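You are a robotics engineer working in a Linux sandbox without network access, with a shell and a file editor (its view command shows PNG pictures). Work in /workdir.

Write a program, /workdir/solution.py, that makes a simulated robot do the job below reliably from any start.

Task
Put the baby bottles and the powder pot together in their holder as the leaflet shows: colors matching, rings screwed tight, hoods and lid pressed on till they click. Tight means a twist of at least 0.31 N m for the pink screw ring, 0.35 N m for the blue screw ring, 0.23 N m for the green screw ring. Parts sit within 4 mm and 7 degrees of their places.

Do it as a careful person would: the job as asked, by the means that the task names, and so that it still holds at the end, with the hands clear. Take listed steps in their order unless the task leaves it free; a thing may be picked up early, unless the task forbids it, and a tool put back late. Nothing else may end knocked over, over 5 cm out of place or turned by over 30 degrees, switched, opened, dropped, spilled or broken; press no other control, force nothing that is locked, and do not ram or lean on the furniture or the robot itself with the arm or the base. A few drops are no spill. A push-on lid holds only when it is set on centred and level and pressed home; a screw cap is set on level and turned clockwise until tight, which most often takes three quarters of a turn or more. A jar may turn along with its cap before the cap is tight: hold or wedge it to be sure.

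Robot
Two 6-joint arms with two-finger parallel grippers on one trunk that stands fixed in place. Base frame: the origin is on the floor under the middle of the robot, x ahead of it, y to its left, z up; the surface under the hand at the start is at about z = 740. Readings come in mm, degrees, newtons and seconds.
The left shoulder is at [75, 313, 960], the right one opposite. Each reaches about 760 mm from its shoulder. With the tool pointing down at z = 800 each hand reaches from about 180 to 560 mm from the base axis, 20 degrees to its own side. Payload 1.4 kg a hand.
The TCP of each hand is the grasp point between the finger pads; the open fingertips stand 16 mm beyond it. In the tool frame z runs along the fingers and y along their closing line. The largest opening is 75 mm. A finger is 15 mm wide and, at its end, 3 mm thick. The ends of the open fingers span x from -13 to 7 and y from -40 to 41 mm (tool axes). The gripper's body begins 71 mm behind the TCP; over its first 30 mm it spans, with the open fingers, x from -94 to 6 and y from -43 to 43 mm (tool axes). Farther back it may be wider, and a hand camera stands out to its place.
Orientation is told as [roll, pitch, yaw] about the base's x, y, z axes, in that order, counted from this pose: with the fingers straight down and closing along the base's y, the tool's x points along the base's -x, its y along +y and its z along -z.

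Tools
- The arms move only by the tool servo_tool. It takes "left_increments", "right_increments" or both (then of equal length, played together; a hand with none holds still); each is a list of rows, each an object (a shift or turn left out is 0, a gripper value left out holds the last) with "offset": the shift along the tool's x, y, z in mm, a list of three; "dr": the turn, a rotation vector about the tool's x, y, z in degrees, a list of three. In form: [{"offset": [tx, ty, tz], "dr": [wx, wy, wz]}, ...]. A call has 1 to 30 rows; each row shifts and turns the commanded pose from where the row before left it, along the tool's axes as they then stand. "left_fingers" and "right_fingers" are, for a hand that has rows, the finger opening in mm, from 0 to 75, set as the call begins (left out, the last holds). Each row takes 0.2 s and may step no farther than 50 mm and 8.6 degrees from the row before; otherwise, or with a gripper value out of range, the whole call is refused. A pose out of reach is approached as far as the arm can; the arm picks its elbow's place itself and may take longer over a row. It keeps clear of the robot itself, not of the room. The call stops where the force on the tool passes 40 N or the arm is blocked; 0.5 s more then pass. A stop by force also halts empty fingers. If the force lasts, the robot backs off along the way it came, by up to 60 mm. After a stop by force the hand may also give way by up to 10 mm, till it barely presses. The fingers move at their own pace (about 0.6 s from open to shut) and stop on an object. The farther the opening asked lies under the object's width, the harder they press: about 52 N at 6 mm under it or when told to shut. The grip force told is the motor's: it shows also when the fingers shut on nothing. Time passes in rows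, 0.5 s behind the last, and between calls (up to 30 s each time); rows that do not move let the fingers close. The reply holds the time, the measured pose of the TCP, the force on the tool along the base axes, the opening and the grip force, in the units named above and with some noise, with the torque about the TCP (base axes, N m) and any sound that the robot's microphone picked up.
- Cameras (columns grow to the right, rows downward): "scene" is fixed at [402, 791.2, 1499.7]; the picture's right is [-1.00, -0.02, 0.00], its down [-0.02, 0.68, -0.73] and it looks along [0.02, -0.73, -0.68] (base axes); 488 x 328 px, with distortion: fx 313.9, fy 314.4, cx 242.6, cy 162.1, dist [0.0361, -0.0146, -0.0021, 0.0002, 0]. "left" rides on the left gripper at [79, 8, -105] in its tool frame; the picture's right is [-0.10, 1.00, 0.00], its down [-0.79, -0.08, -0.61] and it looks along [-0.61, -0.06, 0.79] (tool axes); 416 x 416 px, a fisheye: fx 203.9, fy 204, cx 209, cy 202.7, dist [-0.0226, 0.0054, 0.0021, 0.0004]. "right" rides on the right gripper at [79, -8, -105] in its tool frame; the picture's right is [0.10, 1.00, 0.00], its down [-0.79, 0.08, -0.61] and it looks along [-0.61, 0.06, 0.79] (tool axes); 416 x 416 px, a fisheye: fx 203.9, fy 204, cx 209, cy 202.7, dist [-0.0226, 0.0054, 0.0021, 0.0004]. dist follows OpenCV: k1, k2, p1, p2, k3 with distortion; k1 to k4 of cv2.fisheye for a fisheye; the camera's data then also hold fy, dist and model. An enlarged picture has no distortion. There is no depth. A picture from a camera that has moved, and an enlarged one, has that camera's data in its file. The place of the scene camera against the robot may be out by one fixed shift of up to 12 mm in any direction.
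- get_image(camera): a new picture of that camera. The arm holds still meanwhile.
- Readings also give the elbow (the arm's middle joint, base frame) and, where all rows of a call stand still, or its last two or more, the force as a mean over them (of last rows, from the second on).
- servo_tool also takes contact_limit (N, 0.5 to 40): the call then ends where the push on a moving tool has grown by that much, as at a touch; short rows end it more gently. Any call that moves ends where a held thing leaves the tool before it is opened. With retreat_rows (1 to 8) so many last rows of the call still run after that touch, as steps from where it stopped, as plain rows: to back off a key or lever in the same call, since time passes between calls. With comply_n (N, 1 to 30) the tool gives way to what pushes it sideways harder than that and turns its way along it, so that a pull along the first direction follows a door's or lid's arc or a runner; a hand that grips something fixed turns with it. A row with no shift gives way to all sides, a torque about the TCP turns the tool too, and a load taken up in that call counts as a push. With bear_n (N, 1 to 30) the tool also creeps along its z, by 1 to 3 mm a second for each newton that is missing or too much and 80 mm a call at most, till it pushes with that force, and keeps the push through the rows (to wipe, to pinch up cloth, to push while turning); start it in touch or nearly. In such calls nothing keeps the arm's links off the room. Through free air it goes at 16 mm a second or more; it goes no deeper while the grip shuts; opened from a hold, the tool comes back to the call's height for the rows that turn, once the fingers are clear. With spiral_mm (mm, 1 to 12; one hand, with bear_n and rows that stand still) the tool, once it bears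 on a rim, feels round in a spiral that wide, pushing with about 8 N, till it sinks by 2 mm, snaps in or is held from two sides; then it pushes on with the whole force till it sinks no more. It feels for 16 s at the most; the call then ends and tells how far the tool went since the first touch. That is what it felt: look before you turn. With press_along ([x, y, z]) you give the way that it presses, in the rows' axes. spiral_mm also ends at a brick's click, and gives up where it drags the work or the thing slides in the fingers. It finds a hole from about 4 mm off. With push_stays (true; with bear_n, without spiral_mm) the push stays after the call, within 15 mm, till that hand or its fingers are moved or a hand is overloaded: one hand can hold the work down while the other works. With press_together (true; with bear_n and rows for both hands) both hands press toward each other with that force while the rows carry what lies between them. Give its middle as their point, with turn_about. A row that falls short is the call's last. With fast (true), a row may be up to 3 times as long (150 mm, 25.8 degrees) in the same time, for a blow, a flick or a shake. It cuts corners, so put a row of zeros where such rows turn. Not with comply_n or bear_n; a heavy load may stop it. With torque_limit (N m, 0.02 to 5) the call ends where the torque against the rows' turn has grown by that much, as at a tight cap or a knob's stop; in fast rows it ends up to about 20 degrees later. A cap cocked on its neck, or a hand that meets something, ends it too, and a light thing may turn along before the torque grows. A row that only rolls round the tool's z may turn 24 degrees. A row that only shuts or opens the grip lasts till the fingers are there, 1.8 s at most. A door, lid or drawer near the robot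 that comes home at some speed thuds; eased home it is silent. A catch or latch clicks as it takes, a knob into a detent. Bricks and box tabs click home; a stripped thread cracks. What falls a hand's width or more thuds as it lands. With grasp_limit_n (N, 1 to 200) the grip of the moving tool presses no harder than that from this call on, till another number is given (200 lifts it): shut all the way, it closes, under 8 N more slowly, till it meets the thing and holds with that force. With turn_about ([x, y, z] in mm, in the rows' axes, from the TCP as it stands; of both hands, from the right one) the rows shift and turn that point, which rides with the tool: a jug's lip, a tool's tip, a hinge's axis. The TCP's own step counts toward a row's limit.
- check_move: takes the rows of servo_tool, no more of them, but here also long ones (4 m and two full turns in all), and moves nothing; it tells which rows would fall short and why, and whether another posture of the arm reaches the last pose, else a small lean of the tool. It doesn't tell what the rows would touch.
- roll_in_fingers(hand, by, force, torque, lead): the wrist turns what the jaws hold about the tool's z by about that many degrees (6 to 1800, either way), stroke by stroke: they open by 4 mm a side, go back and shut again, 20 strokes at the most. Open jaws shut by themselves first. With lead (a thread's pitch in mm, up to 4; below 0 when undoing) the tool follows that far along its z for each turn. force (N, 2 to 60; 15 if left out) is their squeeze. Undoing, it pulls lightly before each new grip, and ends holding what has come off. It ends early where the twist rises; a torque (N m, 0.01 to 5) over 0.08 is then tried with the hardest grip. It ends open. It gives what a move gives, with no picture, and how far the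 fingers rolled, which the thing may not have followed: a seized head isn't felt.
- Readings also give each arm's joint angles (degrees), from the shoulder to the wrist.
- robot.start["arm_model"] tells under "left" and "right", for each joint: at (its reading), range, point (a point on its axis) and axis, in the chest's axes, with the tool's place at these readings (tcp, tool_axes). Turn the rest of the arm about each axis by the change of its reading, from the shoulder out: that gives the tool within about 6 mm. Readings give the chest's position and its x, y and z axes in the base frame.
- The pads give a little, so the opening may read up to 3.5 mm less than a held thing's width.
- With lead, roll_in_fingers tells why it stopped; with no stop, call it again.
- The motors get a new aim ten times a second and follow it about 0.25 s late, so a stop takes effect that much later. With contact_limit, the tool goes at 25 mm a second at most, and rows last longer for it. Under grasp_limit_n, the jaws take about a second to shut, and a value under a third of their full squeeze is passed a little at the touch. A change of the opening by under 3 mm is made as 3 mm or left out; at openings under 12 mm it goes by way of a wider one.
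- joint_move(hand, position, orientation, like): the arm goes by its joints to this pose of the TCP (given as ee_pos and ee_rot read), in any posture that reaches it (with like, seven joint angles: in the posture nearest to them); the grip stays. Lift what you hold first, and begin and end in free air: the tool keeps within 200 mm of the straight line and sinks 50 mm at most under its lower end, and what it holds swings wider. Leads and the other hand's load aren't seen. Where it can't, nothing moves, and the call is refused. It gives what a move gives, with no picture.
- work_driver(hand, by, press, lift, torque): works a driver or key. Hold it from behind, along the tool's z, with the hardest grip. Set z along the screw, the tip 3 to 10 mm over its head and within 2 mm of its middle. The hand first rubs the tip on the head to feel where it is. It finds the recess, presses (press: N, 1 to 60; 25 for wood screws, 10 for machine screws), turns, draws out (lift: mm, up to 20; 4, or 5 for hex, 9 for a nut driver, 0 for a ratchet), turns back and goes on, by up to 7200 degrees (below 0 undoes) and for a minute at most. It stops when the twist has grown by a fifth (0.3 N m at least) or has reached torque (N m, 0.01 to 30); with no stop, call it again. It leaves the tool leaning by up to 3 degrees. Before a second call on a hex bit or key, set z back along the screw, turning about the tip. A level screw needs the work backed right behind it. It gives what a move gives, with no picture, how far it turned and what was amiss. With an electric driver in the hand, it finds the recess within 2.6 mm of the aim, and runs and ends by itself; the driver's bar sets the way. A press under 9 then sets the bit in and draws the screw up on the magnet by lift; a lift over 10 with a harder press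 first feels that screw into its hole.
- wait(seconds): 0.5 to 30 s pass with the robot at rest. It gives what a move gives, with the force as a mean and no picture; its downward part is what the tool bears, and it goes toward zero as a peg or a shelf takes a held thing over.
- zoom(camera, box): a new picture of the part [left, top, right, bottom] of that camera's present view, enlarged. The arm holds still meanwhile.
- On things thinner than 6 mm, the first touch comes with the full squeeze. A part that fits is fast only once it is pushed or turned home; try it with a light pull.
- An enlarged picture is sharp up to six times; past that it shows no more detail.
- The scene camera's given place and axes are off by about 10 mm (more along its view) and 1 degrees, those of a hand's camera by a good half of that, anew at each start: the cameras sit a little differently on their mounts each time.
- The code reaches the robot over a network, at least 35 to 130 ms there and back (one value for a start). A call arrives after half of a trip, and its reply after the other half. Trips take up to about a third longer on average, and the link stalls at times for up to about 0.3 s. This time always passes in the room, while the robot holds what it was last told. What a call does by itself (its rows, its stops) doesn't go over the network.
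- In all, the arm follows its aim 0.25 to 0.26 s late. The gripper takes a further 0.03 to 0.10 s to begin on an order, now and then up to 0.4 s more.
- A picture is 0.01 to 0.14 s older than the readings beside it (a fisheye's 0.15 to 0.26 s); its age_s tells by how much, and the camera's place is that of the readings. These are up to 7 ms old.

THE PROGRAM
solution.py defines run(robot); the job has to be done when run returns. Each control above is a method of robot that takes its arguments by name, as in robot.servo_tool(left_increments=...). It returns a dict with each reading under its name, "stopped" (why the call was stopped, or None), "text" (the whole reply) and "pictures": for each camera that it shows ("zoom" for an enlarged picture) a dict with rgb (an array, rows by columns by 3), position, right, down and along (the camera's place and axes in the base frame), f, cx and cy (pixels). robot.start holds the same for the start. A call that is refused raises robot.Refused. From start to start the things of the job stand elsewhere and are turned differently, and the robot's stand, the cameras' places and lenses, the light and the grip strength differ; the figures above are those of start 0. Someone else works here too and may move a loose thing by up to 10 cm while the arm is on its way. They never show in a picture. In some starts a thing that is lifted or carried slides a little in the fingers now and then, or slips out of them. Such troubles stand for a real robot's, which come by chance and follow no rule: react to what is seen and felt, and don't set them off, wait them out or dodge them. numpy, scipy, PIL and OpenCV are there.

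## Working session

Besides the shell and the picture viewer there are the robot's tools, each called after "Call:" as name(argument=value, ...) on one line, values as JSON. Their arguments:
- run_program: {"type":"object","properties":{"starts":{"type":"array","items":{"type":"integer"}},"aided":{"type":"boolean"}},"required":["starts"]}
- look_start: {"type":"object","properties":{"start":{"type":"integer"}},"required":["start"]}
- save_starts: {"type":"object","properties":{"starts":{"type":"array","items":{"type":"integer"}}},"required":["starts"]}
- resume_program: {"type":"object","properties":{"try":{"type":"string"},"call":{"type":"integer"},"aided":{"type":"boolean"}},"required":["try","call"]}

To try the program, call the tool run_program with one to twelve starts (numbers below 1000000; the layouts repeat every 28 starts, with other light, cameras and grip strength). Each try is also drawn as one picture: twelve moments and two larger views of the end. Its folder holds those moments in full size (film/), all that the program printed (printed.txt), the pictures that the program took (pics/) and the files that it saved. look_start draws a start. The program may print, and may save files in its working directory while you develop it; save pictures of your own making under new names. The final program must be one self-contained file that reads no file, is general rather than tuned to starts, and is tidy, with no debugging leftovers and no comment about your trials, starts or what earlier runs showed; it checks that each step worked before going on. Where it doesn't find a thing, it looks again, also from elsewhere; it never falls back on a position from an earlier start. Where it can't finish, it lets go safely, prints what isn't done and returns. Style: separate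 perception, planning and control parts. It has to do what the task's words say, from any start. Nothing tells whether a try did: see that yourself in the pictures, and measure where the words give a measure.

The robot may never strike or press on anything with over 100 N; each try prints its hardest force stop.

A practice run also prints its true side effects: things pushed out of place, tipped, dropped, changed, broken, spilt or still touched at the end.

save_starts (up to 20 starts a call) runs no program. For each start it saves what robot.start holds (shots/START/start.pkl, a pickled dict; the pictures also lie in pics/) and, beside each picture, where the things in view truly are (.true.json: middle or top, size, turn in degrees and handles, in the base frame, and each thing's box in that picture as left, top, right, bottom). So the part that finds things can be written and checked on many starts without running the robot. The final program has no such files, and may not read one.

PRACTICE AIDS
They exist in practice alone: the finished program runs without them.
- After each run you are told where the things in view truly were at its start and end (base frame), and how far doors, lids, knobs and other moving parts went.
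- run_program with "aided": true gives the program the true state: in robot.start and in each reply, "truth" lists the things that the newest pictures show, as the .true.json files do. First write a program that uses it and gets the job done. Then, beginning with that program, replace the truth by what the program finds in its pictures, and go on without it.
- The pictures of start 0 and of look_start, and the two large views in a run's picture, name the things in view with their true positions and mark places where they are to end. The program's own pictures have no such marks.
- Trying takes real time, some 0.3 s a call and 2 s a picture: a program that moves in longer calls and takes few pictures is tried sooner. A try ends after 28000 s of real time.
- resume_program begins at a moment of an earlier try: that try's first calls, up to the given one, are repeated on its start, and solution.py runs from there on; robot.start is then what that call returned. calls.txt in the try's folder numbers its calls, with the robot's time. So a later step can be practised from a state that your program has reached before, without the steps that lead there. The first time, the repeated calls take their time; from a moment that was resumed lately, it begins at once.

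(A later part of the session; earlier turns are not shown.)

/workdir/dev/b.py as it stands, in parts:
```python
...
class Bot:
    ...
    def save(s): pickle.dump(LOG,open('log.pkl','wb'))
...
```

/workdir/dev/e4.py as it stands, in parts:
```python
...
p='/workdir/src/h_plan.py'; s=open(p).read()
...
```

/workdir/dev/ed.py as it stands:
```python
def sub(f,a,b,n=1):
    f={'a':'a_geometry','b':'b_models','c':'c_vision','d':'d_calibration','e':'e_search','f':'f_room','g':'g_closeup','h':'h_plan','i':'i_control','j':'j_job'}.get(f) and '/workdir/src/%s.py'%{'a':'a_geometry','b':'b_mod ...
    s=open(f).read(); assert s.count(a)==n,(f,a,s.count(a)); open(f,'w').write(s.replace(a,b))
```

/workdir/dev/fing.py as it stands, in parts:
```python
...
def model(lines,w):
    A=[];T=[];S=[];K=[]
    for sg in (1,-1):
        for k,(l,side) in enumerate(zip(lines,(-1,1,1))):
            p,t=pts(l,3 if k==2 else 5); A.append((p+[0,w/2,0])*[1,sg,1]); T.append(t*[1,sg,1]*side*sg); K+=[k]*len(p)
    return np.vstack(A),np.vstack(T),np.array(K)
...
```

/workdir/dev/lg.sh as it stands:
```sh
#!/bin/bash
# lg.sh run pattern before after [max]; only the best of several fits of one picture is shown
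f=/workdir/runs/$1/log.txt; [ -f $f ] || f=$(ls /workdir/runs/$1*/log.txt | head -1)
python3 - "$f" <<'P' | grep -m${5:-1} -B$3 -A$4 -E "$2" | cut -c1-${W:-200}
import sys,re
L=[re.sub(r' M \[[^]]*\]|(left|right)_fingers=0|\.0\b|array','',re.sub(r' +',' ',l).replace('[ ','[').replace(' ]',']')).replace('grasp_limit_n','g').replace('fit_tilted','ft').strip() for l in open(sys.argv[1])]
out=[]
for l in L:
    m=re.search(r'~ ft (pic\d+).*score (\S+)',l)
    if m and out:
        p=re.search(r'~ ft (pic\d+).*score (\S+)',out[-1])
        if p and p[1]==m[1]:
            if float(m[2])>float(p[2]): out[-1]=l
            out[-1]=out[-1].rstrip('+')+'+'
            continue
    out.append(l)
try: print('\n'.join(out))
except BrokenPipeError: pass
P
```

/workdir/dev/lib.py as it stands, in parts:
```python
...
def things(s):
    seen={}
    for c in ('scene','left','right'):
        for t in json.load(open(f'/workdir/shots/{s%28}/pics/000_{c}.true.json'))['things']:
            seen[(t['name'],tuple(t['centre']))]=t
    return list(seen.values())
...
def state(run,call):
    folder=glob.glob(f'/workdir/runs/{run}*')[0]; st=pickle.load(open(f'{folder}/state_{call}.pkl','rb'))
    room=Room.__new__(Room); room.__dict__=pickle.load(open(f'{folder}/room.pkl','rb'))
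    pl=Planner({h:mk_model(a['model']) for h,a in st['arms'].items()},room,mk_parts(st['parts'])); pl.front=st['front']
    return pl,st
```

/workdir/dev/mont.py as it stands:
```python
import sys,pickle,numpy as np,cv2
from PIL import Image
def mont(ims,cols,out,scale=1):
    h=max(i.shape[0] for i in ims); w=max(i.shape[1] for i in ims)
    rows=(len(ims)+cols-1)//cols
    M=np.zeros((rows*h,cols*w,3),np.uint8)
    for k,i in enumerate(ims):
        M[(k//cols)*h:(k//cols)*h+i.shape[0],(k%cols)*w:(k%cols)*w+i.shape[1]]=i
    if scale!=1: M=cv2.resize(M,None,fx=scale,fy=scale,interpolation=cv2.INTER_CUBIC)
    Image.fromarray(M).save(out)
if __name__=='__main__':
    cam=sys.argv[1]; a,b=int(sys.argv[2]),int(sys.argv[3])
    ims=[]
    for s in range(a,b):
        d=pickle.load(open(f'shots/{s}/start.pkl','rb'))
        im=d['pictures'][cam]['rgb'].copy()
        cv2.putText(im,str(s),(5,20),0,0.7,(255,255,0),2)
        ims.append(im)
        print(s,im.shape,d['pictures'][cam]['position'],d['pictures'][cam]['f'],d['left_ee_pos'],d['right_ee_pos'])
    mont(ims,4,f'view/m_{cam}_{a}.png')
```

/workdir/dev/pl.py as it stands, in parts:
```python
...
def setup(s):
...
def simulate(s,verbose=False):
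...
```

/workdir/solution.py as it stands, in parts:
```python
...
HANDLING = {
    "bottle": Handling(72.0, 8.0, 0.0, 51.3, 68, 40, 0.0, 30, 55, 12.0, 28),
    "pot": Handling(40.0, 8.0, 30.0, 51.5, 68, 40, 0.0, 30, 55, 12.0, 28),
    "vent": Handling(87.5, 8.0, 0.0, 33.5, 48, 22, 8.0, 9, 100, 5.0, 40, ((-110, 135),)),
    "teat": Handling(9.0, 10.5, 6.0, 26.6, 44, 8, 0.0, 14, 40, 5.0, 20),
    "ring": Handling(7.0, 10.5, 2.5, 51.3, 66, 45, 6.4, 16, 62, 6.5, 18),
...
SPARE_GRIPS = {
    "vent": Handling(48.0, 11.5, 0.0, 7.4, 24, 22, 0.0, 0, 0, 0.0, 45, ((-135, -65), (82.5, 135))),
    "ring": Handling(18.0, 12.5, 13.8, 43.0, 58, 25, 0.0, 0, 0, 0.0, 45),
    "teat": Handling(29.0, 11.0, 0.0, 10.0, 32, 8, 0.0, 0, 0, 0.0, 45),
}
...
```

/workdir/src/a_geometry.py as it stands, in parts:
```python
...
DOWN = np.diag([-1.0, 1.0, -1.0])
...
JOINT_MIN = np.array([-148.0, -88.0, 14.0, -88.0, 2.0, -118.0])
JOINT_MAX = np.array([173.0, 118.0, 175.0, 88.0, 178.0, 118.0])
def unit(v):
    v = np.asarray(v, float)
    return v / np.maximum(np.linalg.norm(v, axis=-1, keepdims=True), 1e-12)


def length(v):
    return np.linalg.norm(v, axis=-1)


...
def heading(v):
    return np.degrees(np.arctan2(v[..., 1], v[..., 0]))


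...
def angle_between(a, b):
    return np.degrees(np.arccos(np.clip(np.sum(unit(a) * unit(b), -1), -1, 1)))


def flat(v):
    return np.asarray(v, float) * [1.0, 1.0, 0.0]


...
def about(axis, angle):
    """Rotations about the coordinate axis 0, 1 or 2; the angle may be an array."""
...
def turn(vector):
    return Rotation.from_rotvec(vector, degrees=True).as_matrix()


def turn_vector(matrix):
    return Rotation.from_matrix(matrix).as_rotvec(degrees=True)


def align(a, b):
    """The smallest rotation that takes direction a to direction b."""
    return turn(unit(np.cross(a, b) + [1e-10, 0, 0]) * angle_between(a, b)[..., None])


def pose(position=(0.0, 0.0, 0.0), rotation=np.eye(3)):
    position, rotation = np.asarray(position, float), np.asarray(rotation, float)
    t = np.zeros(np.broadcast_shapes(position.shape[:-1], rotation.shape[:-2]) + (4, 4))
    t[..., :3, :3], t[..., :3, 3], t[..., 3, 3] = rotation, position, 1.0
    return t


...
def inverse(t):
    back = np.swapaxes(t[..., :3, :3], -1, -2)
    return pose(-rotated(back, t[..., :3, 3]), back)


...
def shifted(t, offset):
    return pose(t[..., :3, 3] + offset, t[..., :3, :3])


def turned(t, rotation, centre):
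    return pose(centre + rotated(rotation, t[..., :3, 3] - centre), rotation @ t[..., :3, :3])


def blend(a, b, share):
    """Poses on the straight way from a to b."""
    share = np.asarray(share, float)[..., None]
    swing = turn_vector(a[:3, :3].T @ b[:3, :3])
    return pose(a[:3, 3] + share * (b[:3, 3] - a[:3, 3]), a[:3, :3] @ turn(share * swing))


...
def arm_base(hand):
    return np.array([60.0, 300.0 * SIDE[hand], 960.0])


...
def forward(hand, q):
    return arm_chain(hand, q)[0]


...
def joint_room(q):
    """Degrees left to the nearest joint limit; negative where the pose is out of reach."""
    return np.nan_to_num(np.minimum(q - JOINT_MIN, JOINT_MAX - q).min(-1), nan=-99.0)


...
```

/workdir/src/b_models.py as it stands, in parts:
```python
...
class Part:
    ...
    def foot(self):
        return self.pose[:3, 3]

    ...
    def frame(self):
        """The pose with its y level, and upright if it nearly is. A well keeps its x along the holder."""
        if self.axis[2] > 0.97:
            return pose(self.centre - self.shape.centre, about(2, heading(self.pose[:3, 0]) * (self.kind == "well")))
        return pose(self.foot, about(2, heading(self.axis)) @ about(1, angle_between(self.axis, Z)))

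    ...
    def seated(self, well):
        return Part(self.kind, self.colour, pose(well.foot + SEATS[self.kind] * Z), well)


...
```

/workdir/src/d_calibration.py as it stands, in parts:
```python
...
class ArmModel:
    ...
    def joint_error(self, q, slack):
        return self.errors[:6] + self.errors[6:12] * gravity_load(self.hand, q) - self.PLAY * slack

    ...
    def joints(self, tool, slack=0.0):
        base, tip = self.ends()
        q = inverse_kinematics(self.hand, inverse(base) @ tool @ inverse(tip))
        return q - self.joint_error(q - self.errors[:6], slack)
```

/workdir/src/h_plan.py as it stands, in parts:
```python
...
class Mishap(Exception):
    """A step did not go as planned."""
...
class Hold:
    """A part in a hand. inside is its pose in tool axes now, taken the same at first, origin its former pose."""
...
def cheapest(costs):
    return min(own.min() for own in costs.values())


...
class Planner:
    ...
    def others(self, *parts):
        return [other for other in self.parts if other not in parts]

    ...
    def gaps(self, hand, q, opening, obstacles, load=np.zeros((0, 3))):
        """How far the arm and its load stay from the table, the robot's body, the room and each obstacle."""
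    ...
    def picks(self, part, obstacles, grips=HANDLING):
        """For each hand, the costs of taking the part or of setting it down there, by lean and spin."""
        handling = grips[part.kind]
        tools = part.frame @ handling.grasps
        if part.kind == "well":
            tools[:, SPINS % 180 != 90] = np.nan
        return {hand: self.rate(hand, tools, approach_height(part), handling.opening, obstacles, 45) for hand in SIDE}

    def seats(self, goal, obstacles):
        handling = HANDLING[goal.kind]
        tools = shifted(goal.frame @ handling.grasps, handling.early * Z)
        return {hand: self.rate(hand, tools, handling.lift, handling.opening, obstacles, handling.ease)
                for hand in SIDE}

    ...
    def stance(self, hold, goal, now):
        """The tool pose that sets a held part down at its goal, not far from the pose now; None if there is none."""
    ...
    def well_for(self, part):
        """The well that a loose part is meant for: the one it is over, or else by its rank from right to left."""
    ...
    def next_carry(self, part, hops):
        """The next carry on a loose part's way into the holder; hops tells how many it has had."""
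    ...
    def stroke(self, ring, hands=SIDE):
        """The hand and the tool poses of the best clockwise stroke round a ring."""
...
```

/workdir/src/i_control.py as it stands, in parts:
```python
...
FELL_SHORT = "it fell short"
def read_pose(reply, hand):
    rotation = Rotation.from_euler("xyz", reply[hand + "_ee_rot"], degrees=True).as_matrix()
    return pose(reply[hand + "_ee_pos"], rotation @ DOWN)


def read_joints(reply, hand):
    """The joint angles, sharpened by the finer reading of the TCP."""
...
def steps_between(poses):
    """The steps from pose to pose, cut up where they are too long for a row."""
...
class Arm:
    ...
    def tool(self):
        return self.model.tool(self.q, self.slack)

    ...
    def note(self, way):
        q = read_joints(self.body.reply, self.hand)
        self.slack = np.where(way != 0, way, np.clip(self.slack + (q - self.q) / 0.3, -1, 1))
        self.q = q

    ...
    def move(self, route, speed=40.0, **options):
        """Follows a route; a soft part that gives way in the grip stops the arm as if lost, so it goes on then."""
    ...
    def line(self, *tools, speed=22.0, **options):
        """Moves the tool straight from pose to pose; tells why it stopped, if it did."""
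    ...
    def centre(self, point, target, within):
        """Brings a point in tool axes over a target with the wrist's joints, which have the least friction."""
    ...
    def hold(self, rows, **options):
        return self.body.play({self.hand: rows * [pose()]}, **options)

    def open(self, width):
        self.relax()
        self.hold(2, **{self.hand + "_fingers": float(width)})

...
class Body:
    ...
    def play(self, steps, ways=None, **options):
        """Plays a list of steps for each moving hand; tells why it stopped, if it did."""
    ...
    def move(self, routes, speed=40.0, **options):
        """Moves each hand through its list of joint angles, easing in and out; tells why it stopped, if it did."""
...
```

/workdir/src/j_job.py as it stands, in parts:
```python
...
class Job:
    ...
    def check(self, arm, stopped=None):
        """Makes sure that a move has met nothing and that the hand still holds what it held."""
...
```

```bash
cd /workdir/dev; cat > t20.py <<'E'
from lib import *
pl,st=state('045_start20',575)
hood=[p for p in pl.parts if p.name=='pink hood'][0]
c=pl.next_carry(hood,0); m=pl.models[c.hand]; H=c.handling
print(c.cost, m.joints(c.end), m.joints(shifted(c.end,H.lift*Z)))
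ax=unit([-26,0,-97]); inside=inverse(c.grasp); inside=turned(inside,align(inside[:3,2],ax),inside[:3,3])
tools=c.goal.frame@pose(rotation=about(2,np.arange(0,360,5.)))@inverse(inside)
q=m.joints(tools); qh=m.joints(shifted(tools,H.lift*Z))
for a,b in zip(q,qh):
    if joint_room(a)>0: print(a,b)
E
OMP_NUM_THREADS=1 python3 t20.py
```

```text
1.500197017724893 [49.73 51.09 50.69 60.66 89.82 -3.28] [49.67 56.69 27.18 78.54 89.8  -3.34]
[49.83 58.37 36.62 73.29 99.33 35.8 ] [nan nan nan nan nan nan]
[ 49.84  59.07  35.25  74.84 100.29  40.78] [nan nan nan nan nan nan]
[ 49.85  59.88  33.63  76.59 101.18  45.79] [nan nan nan nan nan nan]
[ 49.86  60.84  31.73  78.55 101.97  50.83] [nan nan nan nan nan nan]
[ 49.86  61.99  29.44  80.78 102.68  55.89] [nan nan nan nan nan nan]
[ 49.87  63.42  26.61  83.35 103.29  60.98] [nan nan nan nan nan nan]
[ 49.87  65.36  22.73  86.5  103.8   66.09] [nan nan nan nan nan nan]
[ 49.59  65.32  22.82  86.58  75.92 -72.94] [nan nan nan nan nan nan]
[ 49.6   63.38  26.68  83.42  76.41 -67.8 ] [nan nan nan nan nan nan]
[ 49.6   61.96  29.51  80.85  77.01 -62.68] [nan nan nan nan nan nan]
[ 49.61  60.81  31.79  78.61  77.71 -57.59] [nan nan nan nan nan nan]
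[ 49.62  59.85  33.7   76.63  78.5  -52.53] [nan nan nan nan nan nan]
[ 49.63  59.03  35.31  74.88  79.38 -47.49] [nan nan nan nan nan nan]
[ 49.64  58.34  36.68  73.33  80.34 -42.49] [nan nan nan nan nan nan]
[ 49.65  57.75  37.85  71.96  81.36 -37.51] [nan nan nan nan nan nan]
[ 49.66  57.26  38.83  70.79  82.45 -32.57] [nan nan nan nan nan nan]
[ 49.67  56.85  39.64  69.8   83.6  -27.65] [nan nan nan nan nan nan]
[ 49.69  56.52  40.29  68.99  84.79 -22.75] [nan nan nan nan nan nan]
[ 49.7   56.27  40.79  68.36  86.02 -17.87] [nan nan nan nan nan nan]
[ 49.71  56.1   41.14  67.91  87.27 -13.  ] [nan nan nan nan nan nan]
[49.72 56.   41.34 67.64 88.54 -8.15] [nan nan nan nan nan nan]
[49.74 55.96 41.41 67.55 89.83 -3.3 ] [nan nan nan nan nan nan]
[49.75 56.   41.33 67.64 91.11  1.54] [nan nan nan nan nan nan]
[49.76 56.11 41.12 67.91 92.38  6.39] [nan nan nan nan nan nan]
[49.78 56.29 40.76 68.36 93.64 11.25] [nan nan nan nan nan nan]
[49.79 56.54 40.26 68.98 94.87 16.12] [nan nan nan nan nan nan]
[49.8  56.87 39.6  69.79 96.06 21.01] [nan nan nan nan nan nan]
[49.81 57.28 38.78 70.77 97.21 25.91] [nan nan nan nan nan nan]
[49.82 57.78 37.8  71.94 98.3  30.84] [nan nan nan nan nan nan]
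```

```bash
cd /workdir; W=190 dev/lg.sh 043_start5 "SHORT" 8 12 1 2>/dev/null; grep -n -E "MISHAP|=== step|take [LR] Carry" runs/043_start5/log.txt | grep -v "=== step" | cut -c1-170 | head -40
```

```text
139.6 #79 ~ review pic30 moved ['pink well [59. -1. 0.]', 'blue well [59. -1. 0.]', 'green well [58. 0. 0.]', 'yellow well [58. 1. 0.]'] gone []
139.6 #79 take -> False
139.6 #79 === step, cpu 57
139.6 #79 take R Carry(right green well@[532.3 -119.4 768.]/0 lean 10 -> rest [367. 60. 768.] lean 10 cost 0.5)
143 #83 ~ fit_parts pic32 ['well'] Fit q0.85 s1.00 d[-0.6 0.9 -1.]
143 #83 ~ judge pic32 Sight 0.87 green well@[532.3 -119. 767.]/0 d[-0.6 0.9 -1.] [bottle holder [571, -123, 757] yaw -177 tilt 0 z[740, 774]]
145.4 #84 centre [0.5 0.1 -3.2] -> [0.5 0.1 -3.2] 0
147.4 #85 . r 6 g=59  T[532.5 -119.9 770.6] yaw 92 lean 10 F [-3.33, -1.34, 1.59] w 63.7
149.1 #86 SHORT {'right': ([-0. , 1.3, 2.3, -0.4, 0.1, -0.1])} {'right': ([21.9, 65.8, 44.4, 70.9, 80.8, -73.6])}
149.1 #86 MISHAP the right arm was stopped
149.1 #86 let_go
149.1 #86 put_away R
154.4 #90 . r 4 bear_n=4 T[528.4 -120.2 771.7] yaw 92 lean 10 F [-1.44, -0.36, 0.03] w 63.7
159.8 #94 === step, cpu 58
159.8 #94 look_round
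207 #127 ~ review pic34 moved ['teal vent [-2. 10. 0.]'] gone []
207 #127 ~ review pic45 moved [] gone ['green bottle']
207 #127 take R Carry(right green well@[526.6 -122.1 768.]/0 lean 7 -> rest [367. 60. 768.] lean 7 cost 0.4)
227.6 #131 ~ fit_parts pic54 ['well'] Fit q0.88 s1.00 d[-0.3 0.6 -1.2]
227.6 #131 ~ judge pic54 Sight 0.90 green well@[527.2 -120.1 766.8]/0 d[-0.3 0.6 -1.2] [bottle holder [566, -124, 757] yaw -177 tilt 0 z[740, 774]]
231.4 #133 centre [-0.9 2.6 -2.7] -> [0.4 1.5 -0.4] 1
3:  45.0 #39  take L Carry(left pink hood@[380.  131.6 770. ]/0 lean 0 -> rest [499. 292. 770.] lean 0 cost 1.6)
15: 102.4 #58  take L Carry(left green bottle@[421.7  10.4 820. ]/0 lean 5 -> rest [433. 226. 820.] lean 5 cost 0.1)
26: 128.5 #74  take R Carry(right green well@[ 473.8 -119.4  768. ]/0 lean 12 -> rest [367.  60. 768.] lean 12 cost 0.4)
30: 139.6 #79  take R Carry(right green well@[ 532.3 -119.4  768. ]/0 lean 10 -> rest [367.  60. 768.] lean 10 cost 0.5)
36: 149.1 #86    MISHAP the right arm was stopped
44: 207.0 #127  take R Carry(right green well@[ 526.6 -122.1  768. ]/0 lean 7 -> rest [367.  60. 768.] lean 7 cost 0.4)
53: 248.5 #143  take L Carry(left cream pot@[592.1  42.8 790. ]/0 lean 28 -> seat [366. 137. 798.] lean 28 cost 4.3)
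74: 288.4 #168  take L Carry(left green bottle@[432.8 226.9 820. ]/0 lean 0 -> seat [363.  55. 828.] lean 0 cost 0.0)
95: 320.0 #191  take L Carry(left blue bottle@[519.8  96.5 820. ]/0 lean 10 -> seat [362. -26. 828.] lean 10 cost 0.2)
116: 350.6 #214  take L Carry(left pink bottle@[518.7   6.3 820. ]/0 lean 20 -> seat [ 362. -107.  828.] lean 20 cost 0.7)
139: 397.9 #238  take R Carry(right teal vent@[ 380.9 -231.3  757.2]/83 lean -23 -> seat [364.  53. 862.] lean 60 cost 3.6)
162: 444.3 #259  take R Carry(right teal vent@[ 546.2 -356.   757. ]/80 lean 40 -> seat [ 363. -107.  862.] lean -40 cost 3.3)
```

```bash
cd /workdir/dev; cat > p1.py <<'E'
from ed import sub
sub('d','''        return q - self.joint_error(q - self.errors[:6], slack)
''','''        return q - self.joint_error(q - self.errors[:6], slack)

    def nearest(self, tool, most=8):
        """Joint angles for tool poses; at the end of its reach the tool leans outward by a few degrees at most."""
        q, tcp = self.joints(tool), tool[..., :3, 3]
        sideways = np.cross(unit(flat(tcp - arm_base(self.hand))), Z)
        for lean in range(1, int(most) + 1):
            short = (joint_room(q) < 1) | ~(q[..., 2] > 21)
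            if not short.any():
                break
            leaning = self.joints(turned(tool, turn(lean * sideways), tcp))
            q = np.where((short & (joint_room(leaning) > joint_room(q)))[..., None], leaning, q)
        return q
''')
sub('h','''        q, high = (self.models[hand].joints(shifted(tools, height * Z)) for height in (0.0, lift))
''','''        q, high = self.models[hand].joints(tools), self.models[hand].nearest(shifted(tools, lift * Z), 2 * grace)
''')
E
PYTHONPATH=. python3 p1.py; cat > t20.py <<'E'
from lib import *
pl,st=state('045_start20',575)
hood=[p for p in pl.parts if p.name=='pink hood'][0]
c=pl.next_carry(hood,0); m=pl.models[c.hand]; H=c.handling
ax=unit([-26,0,-97]); inside=inverse(c.grasp); inside=turned(inside,align(inside[:3,2],ax),inside[:3,3])
h=Hold(c.hand,hood,H,inside,inside,hood.pose)
e=pl.stance(h,c.goal,c.end); print(e); hv=shifted(e,56*Z); q=m.nearest(hv); print(q, turn_vector(m.tool(q)[:3,:3]@hv[:3,:3].T))
E
OMP_NUM_THREADS=1 python3 t20.py
```

```text
[[ -0.62   0.77   0.17 387.23]
 [  0.74   0.64  -0.2  -85.99]
 [ -0.26   0.    -0.97 892.37]
 [  0.     0.     0.     1.  ]]
[49.67 55.91 28.74 77.25 89.81 -3.33] [-2.29 -1.94  0.  ]
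```

```bash
cd /workdir/dev; cat > p2.py <<'E'
from ed import sub
sub('i','''        self.slack, self.droop = np.zeros(6), np.zeros(6)
''','''        self.slack, self.way, self.droop = np.zeros((3, 6))
''')
sub('i','''    def note(self, way):
        q = read_joints(self.body.reply, self.hand)
        self.slack = np.where(way != 0, way, np.clip(self.slack + (q - self.q) / 0.3, -1, 1))
        self.q = q

    def learn(self, way):
        surprise = np.clip(self.aim - self.q - self.droop - self.trail * way, -0.8, 0.8) * (way != 0)
        self.droop += 0.15 * surprise
        self.trail = np.clip(self.trail + 0.15 * surprise * way, 0.1, 1.3)
''','''    def note(self, way):
        q = read_joints(self.body.reply, self.hand)
        self.slack = np.where(way != 0, way, np.clip(self.slack + (q - self.q) / 0.3, -1, 1))
        self.q = q

    def lag(self, most):
        """How much more than expected the joints that have last moved lag behind their aims."""
        return np.clip(self.aim - self.q - self.droop - self.trail * self.way, -most, most) * (self.way != 0)

    def learn(self):
        surprise = self.lag(0.8)
        self.droop = self.droop + 0.15 * surprise
        self.trail = np.clip(self.trail + 0.15 * surprise * self.way, 0.1, 1.3)

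    def adapt(self, most=1.2):
        """Fits the droop to the present posture and load; for an arm that has come to rest in free air."""
        if self.command is not None:
            self.droop = self.droop + self.lag(most)
''')
sub('i','''        if self.command is None:
            self.command = read_pose(self.body.reply, self.hand)
''','''        if self.command is None:
            self.command, self.way = read_pose(self.body.reply, self.hand), np.zeros(6)
''')
sub('i','''        """The steps of the commanded pose that lead the joints along a route, and the way that each last moves."""''','''        """The steps of the commanded pose that lead the joints along a route; notes the way that each last moves."""''')
sub('i','''        aims = np.clip(path + self.droop + self.trail * np.array(ways), JOINT_MIN, JOINT_MAX)
        return steps_between(np.concatenate([self.command[None], forward(self.hand, aims)])), way
''','''        aims, self.way = np.clip(path + self.droop + self.trail * np.array(ways), JOINT_MIN, JOINT_MAX), way
        return steps_between(np.concatenate([self.command[None], forward(self.hand, aims)]))
''')
sub('i','''        path = self.model.joints(np.concatenate([blend(a, b, np.linspace(0.2, 1, 5)) for a, b in zip(ends, tools)]))''',
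'''        path = self.model.nearest(np.concatenate([blend(a, b, np.linspace(0.2, 1, 5)) for a, b in zip(ends, tools)]))''')
sub('i','''            way = np.r_[0, 0, 0, np.sign(change) * (np.abs(change) > 0.1), 0]
            goal = self.q + np.r_[0, 0, 0, change, 0] + self.droop + self.trail * way
            run_up = goal - way * (2 * self.trail + 0.9)
            commands = forward(self.hand, np.array([self.aim, run_up, run_up, (run_up + goal) / 2, goal]))
            self.body.play({self.hand: steps_between(commands)}, {self.hand: way})
''','''            resting, change = self.aim - self.trail * self.way, np.r_[0, 0, 0, change, 0]
            self.way = way = np.sign(change) * (np.abs(change) > 0.1)
            goal = np.where(way != 0, self.q + change + self.droop + self.trail * way, resting)
            run_up = goal - way * (2 * self.trail + 0.9)
            commands = forward(self.hand, np.array([self.aim, run_up, run_up, (run_up + goal) / 2, goal, goal]))
            self.body.play({self.hand: steps_between(commands)}, {self.hand: way})
''')
sub('i','''    def move(self, routes, speed=40.0, **options):
        """Moves each hand through its list of joint angles, easing in and out; tells why it stopped, if it did."""
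        steps, ways = {}, {}
        for hand, route in routes.items():
            steps[hand], ways[hand] = self.arms[hand].steps(route, speed)
        stopped = self.play(steps, ways, **options)
        for hand in () if stopped else routes:
            arm = self.arms[hand]
            miss = inverse(forward(hand, routes[hand][-1])) @ forward(hand, arm.q)
            if np.abs(arm.q - routes[hand][-1]).max() > 3.0:
                arm.command = None
            else:
                arm.learn(ways[hand])
            if length(miss[:3, 3]) > 20 or length(turn_vector(miss[:3, :3])) > 6:
                arm.command, stopped = None, FELL_SHORT
        return stopped
''','''    def move(self, routes, speed=40.0, rest=0, **options):
        """Moves each hand through its list of joint angles and rests some rows; tells why it stopped, if it did."""
        steps = {hand: self.arms[hand].steps(route, speed) + rest * [pose()] for hand, route in routes.items()}
        stopped = self.play(steps, {hand: self.arms[hand].way for hand in routes}, **options)
        for hand in () if stopped else routes:
            arm = self.arms[hand]
            wanted, there = forward(hand, routes[hand][-1]), forward(hand, arm.q)
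            if np.abs(arm.q - routes[hand][-1]).max() > 3.5:
                arm.command = None
            else:
                arm.learn()
            miss = (there - wanted)[:3, 3] * [1.0, 1.0, 0.55]   # a load makes the arm sag
            if length(miss) > 20 or length(turn_vector(wanted[:3, :3].T @ there[:3, :3])) > 7:
                arm.command, stopped = None, FELL_SHORT
        return stopped
''')
sub('j','steps, _ = arm.steps(','steps = arm.steps(',2)
sub('j','''        route = self.planner.route(arm.hand, arm.q, arm.model.joints(tool), max(opening or 0, arm.opening), obstacles,
                                   hold.skin if hold else np.zeros((0, 3)), upright)
''','''        goal = arm.model.nearest(tool)
        if joint_room(goal) < -2:
            raise Mishap("it is out of reach")
        route = self.planner.route(arm.hand, arm.q, goal, max(opening or 0, arm.opening), obstacles,
                                   hold.skin if hold else np.zeros((0, 3)), upright)
''')
sub('j','''        reached = np.flatnonzero(joint_room(arm.model.joints(tools)) > -1)
        if len(reached) and reached[-1]:
            stopped = arm.line(tools[reached[-1]], **options)
            self.check(arm, None if options else stopped)
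''','''        reached = np.flatnonzero(joint_room(arm.model.nearest(tools)) > -1)
        if len(reached) and reached[-1]:
            stopped = arm.line(tools[reached[-1]], **options)
            self.check(arm, None if options else stopped)
            if height > 0:
                arm.adapt(2.5)

    def descend(self, arm, tool, height):
        """Lowers the open hand to a pose, with a halt at which the arm's droop is felt."""
        self.check(arm, arm.line(shifted(tool, 0.7 * height * Z), shifted(tool, 14 * Z), speed=14.0, rest=2))
        for _ in range(2):
            arm.adapt()
            self.check(arm, arm.line(tool, speed=7.0, rest=2))
            if abs(arm.tool[2, 3] - tool[2, 3]) < 2.5:
                break
        if length((arm.tool - tool)[:3, 3]) > 7:
            raise Mishap("the hand does not get to it")
''')
sub('j','''        self.check(arm, arm.line(shifted(tool, 0.7 * height * Z), tool, speed=14.0))
        if length((arm.tool - tool)[:3, 3]) > 7:
            raise Mishap("the hand does not get to it")
        arm.centre(''','''        self.descend(arm, tool, height)
        arm.centre(''')
sub('j','''        self.check(arm, arm.line(shifted(end, handling.gate * Z), speed=10.0))
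''','''        self.check(arm, arm.line(shifted(end, handling.gate * Z), speed=10.0, rest=2))
        arm.adapt(0.8)
''')
sub('j','''        self.check(arm, arm.line(stroke[0], speed=14.0))
''','''        self.descend(arm, stroke[0], handling.lift)
''')
sub('h','''14, 40, 5.0, 20),''','''14, 40, 5.0, 16),''')
sub('h','''16, 62, 6.5, 18),''','''16, 62, 6.5, 15),''')
sub('h','''13, 56, 6.5, 18),''','''13, 56, 6.5, 14),''')
sub('h','''13, 40, 6.0, 18),''','''13, 40, 6.0, 14),''')
E
PYTHONPATH=. python3 p2.py; grep -n "steps(" ../exp/z*.py ../src/*.py; OMP_NUM_THREADS=1 timeout 500 python3 pl.py v 5 7 12
```

```text
../exp/zt.py:28:            steps, way = arm.steps([q], 19.0)
../exp/zt.py:44:    steps, way = arm.steps(route[1:], 19.0); log('EXP rows', len(steps))
../src/i_control.py:91:    def steps(self, route, speed):
../src/i_control.py:201:        steps = {hand: self.arms[hand].steps(route, speed) + rest * [pose()] for hand, route in routes.items()}
../src/j_job.py:378:        steps = arm.steps(arm.model.joints(stroke[1:]), 47.0)
../src/j_job.py:428:            steps = arm.steps(route[:np.argmin(np.r_[joint_room(route) > -1, False])], 19.0)
5 ok 21 carries 60s hL:phood(0,0|2)>499,292 hL:gbottle(5,5|0)>433,424 hR:gwell(12,12|0)>367,60 L:cpot(27,27|4) L:gbottle(0,0|0) L:bbottle(10,10|0) L:pbottle(20,20|1) R:tvent(-23,57|4) R:tvent(38,-37|3) R:tvent*(35,41|6)>367,-455 R:tvent(-36,45|3) R:ateat(5,5|1) R:ateat(12,12|1) R:ateat(5,5|1) R:gring(12,12|1) [l 180@5] [lift l feeder 0|0] R:pring(2,2|0) [r 180@5] [lift r feeder 2|0] R:bring(12,12|1) [r 180@5] [lift r feeder 5|0] L:ylid(0,0|1) L:phood(-10,-10|2) L:ghood(2,2|0) L:bhood(12,12|1)
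7 FAIL there is no way to take it R:tvent(46,-35|3) ?teal vent 13 carries 71s hR:pring(10,10|2)>451,28 hR:ateat(0,0|1)>451,-500 hR:tvent(2,5|4)>540,-367 hR:tvent(0,1|5)>605,-214 hR:gwell(57,57|6)>451,-300 L:cpot(7,7|3)>451,160 R:cpot(29,29|3) L:bbottle(45,45|4) L:gbottle(42,42|3)>561,-104 R:gbottle(17,17|1) R:pbottle(32,32|2) R:tvent(33,-47|3) R:tvent(46,-35|3) ?teal vent
12 FAIL there is no way to take it R:tvent(-14,65|4) ?teal vent 8 carries 36s hR:bring(0,0|0)>453,-302 hR:bhood(7,7|1)>387,-236 hR:bwell(35,35|1)>366,-40 L:cpot(12,12|1) L:bbottle(10,10|0) L:pbottle(20,20|1) L:gbottle(22,22|1) R:tvent(-14,65|4) ?teal vent
```

```bash
cd /workdir/dev; cat > t21.py <<'E'
from pl import *
for s in map(int,sys.argv[1:]):
    p0=setup(s)
    for p in p0.parts:
        if p.kind=='vent': print(s,'start',p.centre.round(),'dir',round(float(heading(p.axis))),[{h:round(float(c.min()),1) for h,c in p0.picks(p,p0.others(p),g).items()} for g in (HANDLING,SPARE_GRIPS)])
    pl=simulate(s)
    print([w.foot.round() for w in pl.wells])
    for p in pl.parts:
        if p.kind=='vent' and p.loose:
            print(s,'end',p.centre.round(),'dir',round(float(heading(p.axis))),[{h:round(float(c.min()),1) for h,c in pl.picks(p,pl.others(p),g).items()} for g in (HANDLING,SPARE_GRIPS)])
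            w=pl.well_for(p); print('  well',w.foot.round(),{h:round(float(c.min()),1) for h,c in pl.seats(p.seated(w),pl.others(p)).items()})
            try: print(pl.next_carry(p,0).cost)
            except Mishap as e: print(e)
    pickle.dump([(p.kind,p.colour,p.pose,pl.parts.index(p.well) if p.well else None) for p in pl.parts],open(f'/tmp/end{s}.pkl','wb'))
E
(OMP_NUM_THREADS=1 python3 t21.py 7 > o1.txt &  OMP_NUM_THREADS=1 python3 t21.py 12 > o2.txt; wait); cat o1.txt o2.txt; ls ../shots/7/pics ../shots/12/pics
```

```text
7 start [ 508. -188.  757.] dir 179 [{'left': 2.4, 'right': 0.0}, {'left': inf, 'right': 0.0}]
7 start [ 523. -316.  758.] dir -48 [{'left': inf, 'right': 0.9}, {'left': inf, 'right': 0.1}]
7 start [ 773. -273.  757.] dir 144 [{'left': inf, 'right': inf}, {'left': inf, 'right': inf}]
7 FAIL there is no way to take it R:tvent(46,-35|3) ?teal vent 13 carries 75s hR:gwell(57,57|6)>451,-300
[array([ 452., -140.,  748.]), array([ 452., -220.,  748.]), array([ 452., -300.,  748.]), array([ 452., -380.,  748.])]
7 end [ 773. -273.  757.] dir 144 [{'left': inf, 'right': inf}, {'left': inf, 'right': inf}]
  well [ 452. -220.  748.] {'left': 2.7, 'right': 0.9}
there is no way to take it
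12 start [ 437. -391.  758.] dir -61 [{'left': inf, 'right': 0.1}, {'left': inf, 'right': 0.1}]
12 start [ 682. -347.  757.] dir 109 [{'left': inf, 'right': inf}, {'left': inf, 'right': inf}]
12 start [ 671. -473.  758.] dir -41 [{'left': inf, 'right': 1.2}, {'left': inf, 'right': 2.0}]
12 FAIL there is no way to take it R:tvent(-14,65|4) ?teal vent 8 carries 37s hR:bwell(35,35|1)>366,-40
[array([ 367., -120.,  748.]), array([367., -40., 748.]), array([367.,  40., 748.]), array([367., 120., 748.])]
12 end [ 682. -347.  757.] dir 109 [{'left': inf, 'right': inf}, {'left': inf, 'right': inf}]
  well [367.  40. 748.] {'left': 0.9, 'right': 1.1}
there is no way to take it
12 end [ 671. -473.  758.] dir -41 [{'left': inf, 'right': 1.2}, {'left': inf, 'right': 2.0}]
  well [ 367. -120.  748.] {'left': 1.4, 'right': 1.0}
5.461836638761845
../shots/12/pics:
000_left.json
000_left.png
000_left.true.json
000_right.json
000_right.png
000_right.true.json
000_scene.json
000_scene.png
000_scene.true.json

../shots/7/pics:
000_left.json
000_left.png
000_left.true.json
000_right.json
000_right.png
000_right.true.json
000_scene.json
000_scene.png
000_scene.true.json
```

```bash
cd /workdir/dev; cat > t22.py <<'E'
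from pl import *
ims=[]
for s,c in ((7,[773,-273,757]),(12,[682,-347,757])):
    pl=setup(s); p=min((p for p in pl.parts if p.kind=='vent'),key=lambda p:length(p.centre-c))
    print(s,p.foot.round(),[ (t['name'],t['centre'],t['yaw']) for t in things(s) if length(np.array(t['centre'])-c)<220])
    for g in (HANDLING,SPARE_GRIPS):
        H=g['vent']; tools=p.frame@H.grasps; m=pl.models['right']; q=m.joints(tools); hi=m.joints(shifted(tools,53*Z))
        room=np.minimum(joint_room(q),joint_room(hi)); ok=(room>2.5)&(np.minimum(q[...,2],hi[...,2])>21); lev=np.abs(tools[...,2,1])<0.65
        print(' reach',ok.sum(),'level',(ok&lev).sum())
        if ok.any():
            gp=pl.gaps('right',q[ok],H.opening,pl.others(p)); t=tools[ok]
            best=np.argsort(-np.minimum(gp[0]+0.5,gp[1:3].min(0)))[:5]
            for b in best: print('   table %.1f body %.1f room %.1f parts %.1f  tilt %.0f yz %.2f'%(gp[0,b],gp[1,b],gp[2,b],gp[3:,b].min(),angle_between(t[b,:3,2],-Z),t[b,2,1]))
    ims.append(np.array(Image.open(f'/workdir/shots/{s}/pics/000_scene.png').convert('RGB').resize((976,656))))
Image.fromarray(np.vstack(ims)).save('/workdir/view/a.png')
E
OMP_NUM_THREADS=1 python3 t22.py; cat ../src/f_room.py
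```

```text
7 [ 843. -323.  741.] [('vent tube', [800.0, -290.0, 752.0], -128.0), ('rubber teat', [610.0, -385.0, 758.0], -98.0), ('green screw ring', [577.0, -288.0, 751.0], -63.0)]
 reach 510 level 102
   table -1.6 body 415.0 room 20.1 parts -5.5  tilt 58 yz 0.34
   table -4.9 body 398.5 room 12.6 parts -12.0  tilt 62 yz 0.49
   table -4.9 body 410.8 room 20.0 parts -10.9  tilt 60 yz 0.34
   table -4.9 body 401.8 room 10.5 parts -5.6  tilt 60 yz 0.49
   table -5.0 body 405.4 room 8.9 parts 0.7  tilt 58 yz 0.49
 reach 0 level 0
12 [ 710. -427.  738.] [('rubber teat', [501.0, -434.0, 758.0], 115.0), ('vent tube', [630.0, -460.0, 756.0], 51.0), ('vent tube', [678.0, -389.0, 752.0], -157.0)]
 reach 750 level 178
   table 0.5 body 392.4 room 37.1 parts 9.0  tilt 22 yz -0.33
   table 0.2 body 390.7 room 37.1 parts 4.0  tilt 24 yz -0.33
   table 0.0 body 389.2 room 37.3 parts 2.0  tilt 25 yz -0.33
   table -0.2 body 387.9 room 37.4 parts 1.0  tilt 27 yz -0.33
   table -0.3 body 386.7 room 37.5 parts 2.0  tilt 29 yz -0.33
 reach 204 level 19
   table -2.7 body 382.7 room 17.6 parts 34.7  tilt 30 yz -0.49
   table -3.0 body 384.4 room 17.9 parts 38.0  tilt 31 yz -0.49
   table -3.0 body 387.2 room 18.0 parts 23.0  tilt 31 yz 0.49
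   table -3.7 body 360.1 room 5.0 parts 8.5  tilt 39 yz 0.63
   table -3.7 body 362.5 room 5.3 parts 5.0  tilt 39 yz 0.63


# =============================================================================
# Perception: what else stands on the table
# =============================================================================

POST_HEIGHT, POST_RADIUS, POST_PITCH = 45.0, 9.0, 68.5
STAND_HALF = (95.0, 30.0)


class Room:
    """A map of heights. Space is empty where the pictures show the bare table or the floor through it."""
    CELL = 5.0
    ORIGIN = np.array([50.0, -850.0, TABLE])
    SIZE = (180, 340, 72)

    def __init__(self, pictures, parts):
        self.ground = self.ORIGIN + self.CELL * np.moveaxis(np.indices(self.SIZE[:2] + (1,)), 0, -1)[:, :, 0]
        views = [picture.open_view(parts) for picture in pictures]
        woods = [ndimage.binary_erosion(picture.colour("wood") > 0.5) for picture in pictures]
        hits, looks = self.votes(pictures, [np.logical_and(woods, views), views])
        labels, _ = ndimage.label(ndimage.binary_opening(hits >= np.maximum(2, 0.4 * looks), iterations=2))
        self.wood = labels == np.bincount(labels[labels > 0]).argmax()
        table = cv2.convexHull(np.argwhere(self.wood)[:, ::-1].astype(np.int32))
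        table = cv2.fillConvexPoly(np.zeros(self.SIZE[:2], np.uint8), table, 1) > 0
        inner, bare = ndimage.binary_erosion(table, iterations=4), ndimage.binary_erosion(self.wood, iterations=3)
        clear, telling = [], []
        for picture, wood, view in zip(pictures, woods, views):
            pixels = picture.grid(1)
            behind = self.cells(picture.on_level(pixels, TABLE))[:2]
            beside = ~inner[behind] & (picture.rays(pixels)[..., 2] < -0.6) & (picture.colour("grey") > 0.5)
            clear.append(view & (wood | beside))
            telling.append(view & bare[behind])
        self.heights = self.carve(pictures, views, clear, telling)
        self.posts = self.find_posts(pictures, [picture.open_view() for picture in pictures])
        self.wood |= table & np.any([self.under(part, 25.0) for part in parts], 0)
        self.forget(parts)

    def cells(self, points):
        index = np.clip(np.round((points - self.ORIGIN) / self.CELL), 0, np.array(self.SIZE) - 1).astype(int)
        return tuple(np.moveaxis(index, -1, 0))

    def votes(self, pictures, masks, height=0.0, where=True):
        """For each list of masks, one mask a picture: on how many of them each cell lies at a height."""
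        rows, columns = np.nonzero(np.broadcast_to(where, self.SIZE[:2]))
        points = self.ground[rows, columns] + height * Z
        counts = np.zeros((len(masks),) + self.SIZE[:2], int)
        for picture, *own in zip(pictures, *masks):
            pixels = picture.pixels(points)
            shown = picture.lens.covers(pixels) & (length(points - picture.eye) < 750)
            u, v = np.round(pixels[shown]).astype(int).T
            counts[:, rows[shown], columns[shown]] += np.array([mask[v, u] for mask in own])
        return counts

    def carve(self, pictures, views, clear, telling):
        """A column is solid up to where it is first seen through, or as high as it hides bare table."""
        hiding = np.logical_and(telling, np.logical_not(clear))
        heights, base, solid = np.zeros(self.SIZE[:2]), True, True
        for height in np.arange(0.0, self.CELL * self.SIZE[2] - 60, 8.0):
            hits, looks, hides, tells = self.votes(pictures, [clear, views, hiding, telling], height, base)
            thinnest = np.ones(2 * [int(max(2, height / 30))])
            solid = ndimage.binary_opening(solid & (hits < np.maximum(2, 0.3 * looks)) & (hits < looks), thinnest)
            tall = ndimage.binary_opening((hides > 0.8 * tells) & (tells > 1), thinnest)
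            heights[solid | tall] = 1.1 * height + 4.0
            base = heights > 0
        return base * ndimage.grey_dilation(ndimage.grey_closing(heights, (4, 4)), (2, 2))

    def find_posts(self, pictures, views):
        """The three hollow posts of the vents' stand, told by their dark mouths; none if they don't show."""
        low = np.kron(ndimage.binary_dilation((self.heights > 0) & (self.heights < 150), iterations=2), np.ones((2, 2)))
        index = np.argwhere(low)
        points = self.ORIGIN + np.c_[(index - 0.5) * self.CELL / 2, np.full(len(index), POST_HEIGHT)]
        darkness, looks = np.zeros((2,) + low.shape)
        for picture, view in zip(pictures, views):
            light, pixels = np.log(picture.rgb.mean(-1) + 5), picture.pixels(points)
            shown = picture.lens.covers(pixels) & (length(points - picture.eye) < 500)
            u, v = np.round(pixels[shown]).astype(int).T
            darkness[tuple(index[shown].T)] += ((cv2.GaussianBlur(light, (0, 0), 3.0) - light) * view)[v, u]
            looks[tuple(index[shown].T)] += view[v, u]
        darkness = ndimage.grey_dilation(darkness / (looks + 1), (2, 2))
        steps = POST_PITCH * direction(np.arange(0.0, 180.0, 2.0))[:, None] * [[-1], [0], [1]]
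        middles = np.argsort(-darkness[tuple(index.T)])[:400]
        trios = np.round(index[middles, None, None] + steps[..., :2] * 2 / self.CELL).astype(int)
        scores = ndimage.map_coordinates(darkness, np.moveaxis(trios, -1, 0), order=0)
        best = np.unravel_index(np.sqrt(np.maximum(scores, 0)).sum(-1).argmax(), scores.shape[:2])
        return points[middles[best[0]]] + steps[best[1]] if np.median(scores[best]) > 0.15 else np.zeros((0, 3))

    def under(self, part, margin):
        """The cells over which a part lies."""
        spine = apply(part.pose, np.linspace(0, part.shape.height, 12)[:, None] * Z)
        radius = 8.0 if part.kind == "vent" and part.axis[2] < 0.9 else part.shape.reach
        return length(flat(self.ground[:, :, None] - spine)).min(-1) < radius + margin

    def forget(self, parts):
        """Takes out of the map what is known to be parts of the set."""
        for part in parts:
            self.heights[self.under(part, 6.0)] = 0.0
        stand = self.stand_distance(self.ground)
        self.heights[stand < 22] = 0.0
        filled = self.CELL * np.arange(self.SIZE[2]) < self.heights[..., None] - 5.0
        self.distances = (self.CELL * ndimage.distance_transform_edt(~filled) - self.CELL / 2).astype(np.float32)
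        self.bare = self.CELL * ndimage.distance_transform_edt(self.wood & (self.heights == 0) & (stand > 0))

    def stand_distance(self, points):
        distance = np.full(points.shape[:-1], 99.0)
        if len(self.posts):
            near = length(points - self.posts[1]) < 170
            x, y, z = ((points[near] - self.posts[1]) @ about(2, heading(self.posts[2] - self.posts[0]))).T
            plate = np.c_[np.abs(x) - STAND_HALF[0], np.abs(y) - STAND_HALF[1], z + POST_HEIGHT - PLATE]
            posts = np.c_[np.hypot(np.minimum(np.abs(x), np.abs(np.abs(x) - POST_PITCH)), y) - POST_RADIUS, z - 2]
            distance[near] = np.minimum(length(np.maximum(plate, 0)), length(np.maximum(posts, 0)))
        return distance

    def distance(self, points):
        return np.minimum(self.distances[self.cells(points)], self.stand_distance(points))

    def space(self, points):
        """How far the bare table reaches round each point."""
        return self.bare[self.cells(points)[:2]]
```

View /workdir/view/a.png

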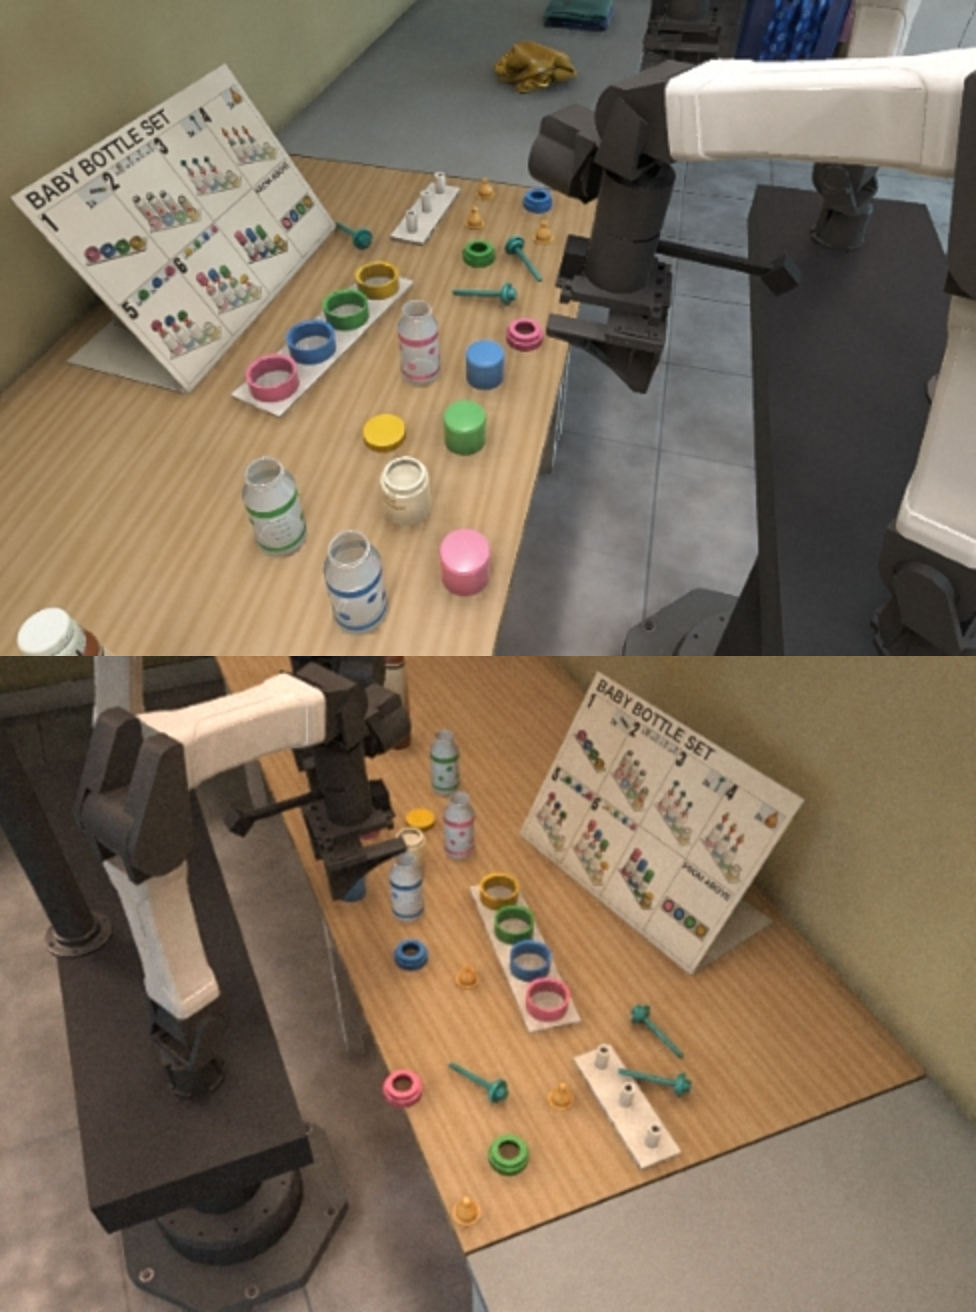

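```bash
cd /workdir/dev; cat > t23.py <<'E'
from pl import *
for s in range(28):
    pl=setup(s); out=[]
    for p in pl.parts:
        if p.kind=='well': continue
        c=[cheapest(pl.picks(p,[],g)) for g in (HANDLING,SPARE_GRIPS) if p.kind in g]
        if min(c)>3.5: out.append('%s%s %d %s'%(p.kind,p.centre.round(),heading(p.axis),np.round(c,1)))
    print(s,out,flush=True)
E
cat > t24.py <<'E'
from pl import *
for s,c in ((7,[773,-273,757]),(12,[682,-347,757])):
    pl=setup(s); p=min((p for p in pl.parts if p.kind=='vent'),key=lambda p:length(p.centre-c)); m=pl.models['right']
    for depth,xo,op,skew in ((8,0,48,0),(11,0,44,0),(11,-3,44,0),(11,0,44,12),(11,0,44,-12),(11,-3,44,12),(11,-3,44,-12),(11,-3,44,20),(11,-3,44,-20)):
        lean=np.arange(-110,135,2.5)[:,None]; sp=np.arange(0,360,2.5)
        G=pose(87.5*Z,about(2,sp)@about(0,skew)@about(1,-lean)@DOWN)@pose([-xo,0,-depth])
        t=(p.frame@G).reshape(-1,4,4); q=m.joints(t); ok=(joint_room(q)>2.5)&(q[:,2]>21)
        gp=pl.gaps('right',q[ok],op,[]); t=t[ok]; b=np.argmax(np.minimum(gp[0],gp[2]))
        print(s,depth,xo,op,skew,'table %.1f room %.1f tilt %.0f yz %.2f'%(gp[0,b],gp[2,b],angle_between(t[b,:3,2],-Z),t[b,2,1]),q[ok][b].round())
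E
(OMP_NUM_THREADS=1 python3 t23.py > o1.txt &  OMP_NUM_THREADS=1 python3 t24.py > o2.txt; wait); cat o1.txt o2.txt
```

```text
0 []
1 []
2 []
3 []
4 []
5 []
6 []
7 ['vent[ 773. -273.  757.] 144 [inf inf]']
8 []
9 []
10 []
11 ['ring[ 778. -262.  755.] 0 [inf 3.5]']
12 ['vent[ 682. -347.  757.] 109 [inf inf]']
13 []
14 []
15 []
16 []
17 []
18 []
19 []
20 []
21 []
22 []
23 []
24 []
25 []
26 []
27 []
7 8 0 48 0 table -1.6 room 20.1 tilt 58 yz 0.34 [  6.  88.  25.  13. 116.  42.]
7 11 0 44 0 table 0.7 room 22.5 tilt 58 yz 0.34 [  6.  86.  29.  11. 116.  42.]
7 11 -3 44 0 table -0.8 room 22.7 tilt 58 yz 0.30 [  7.  89.  22.  16. 117.  40.]
7 11 0 44 12 table 4.5 room 18.9 tilt 56 yz 0.16 [  5.  86.  26.  13. 108.  25.]
7 11 0 44 -12 table -2.8 room 21.4 tilt 60 yz 0.51 [  8.  90.  22.  17. 126.  62.]
7 11 -3 44 12 table 2.1 room 18.0 tilt 56 yz 0.16 [  5.  86.  28.  12. 108.  25.]
7 11 -3 44 -12 table -5.0 room 14.9 tilt 54 yz 0.55 [  6.  89.  21.  21. 117.  64.]
7 11 -3 44 20 table 4.4 room 13.5 tilt 55 yz 0.07 [  5.  87.  25.  14. 103.  14.]
7 11 -3 44 -20 table -4.3 room 0.0 tilt 45 yz 0.69 [-0. 86. 25. 23. 93. 80.]
12 8 0 48 0 table 1.0 room 35.1 tilt 20 yz -0.33 [  -0.   82.   24.   59.   93. -104.]
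12 11 0 44 0 table 4.7 room 36.0 tilt 20 yz -0.33 [  -1.   82.   22.   61.   90. -104.]
12 11 -3 44 0 table 5.0 room 40.9 tilt 27 yz -0.29 [   4.   85.   21.   58.  109. -101.]
12 11 0 44 12 table 8.2 room 41.3 tilt 52 yz 0.00 [  5.  84.  23.  48. 136.  51.]
12 11 0 44 -12 table 5.3 room 40.9 tilt 29 yz -0.21 [   4.   76.   41.   45.  110. -115.]
12 11 -3 44 12 table 5.9 room 40.8 tilt 52 yz 0.00 [  5.  84.  24.  47. 136.  52.]
12 11 -3 44 -12 table 6.5 room 40.8 tilt 32 yz -0.21 [   5.   76.   43.   43.  113. -115.]
12 11 -3 44 20 table 6.5 room 39.2 tilt 44 yz -0.00 [  2.  82.  25.  48. 125.  44.]
12 11 -3 44 -20 table 3.9 room 14.0 tilt 23 yz 0.38 [-9. 81. 25. 57. 90. 91.]
```

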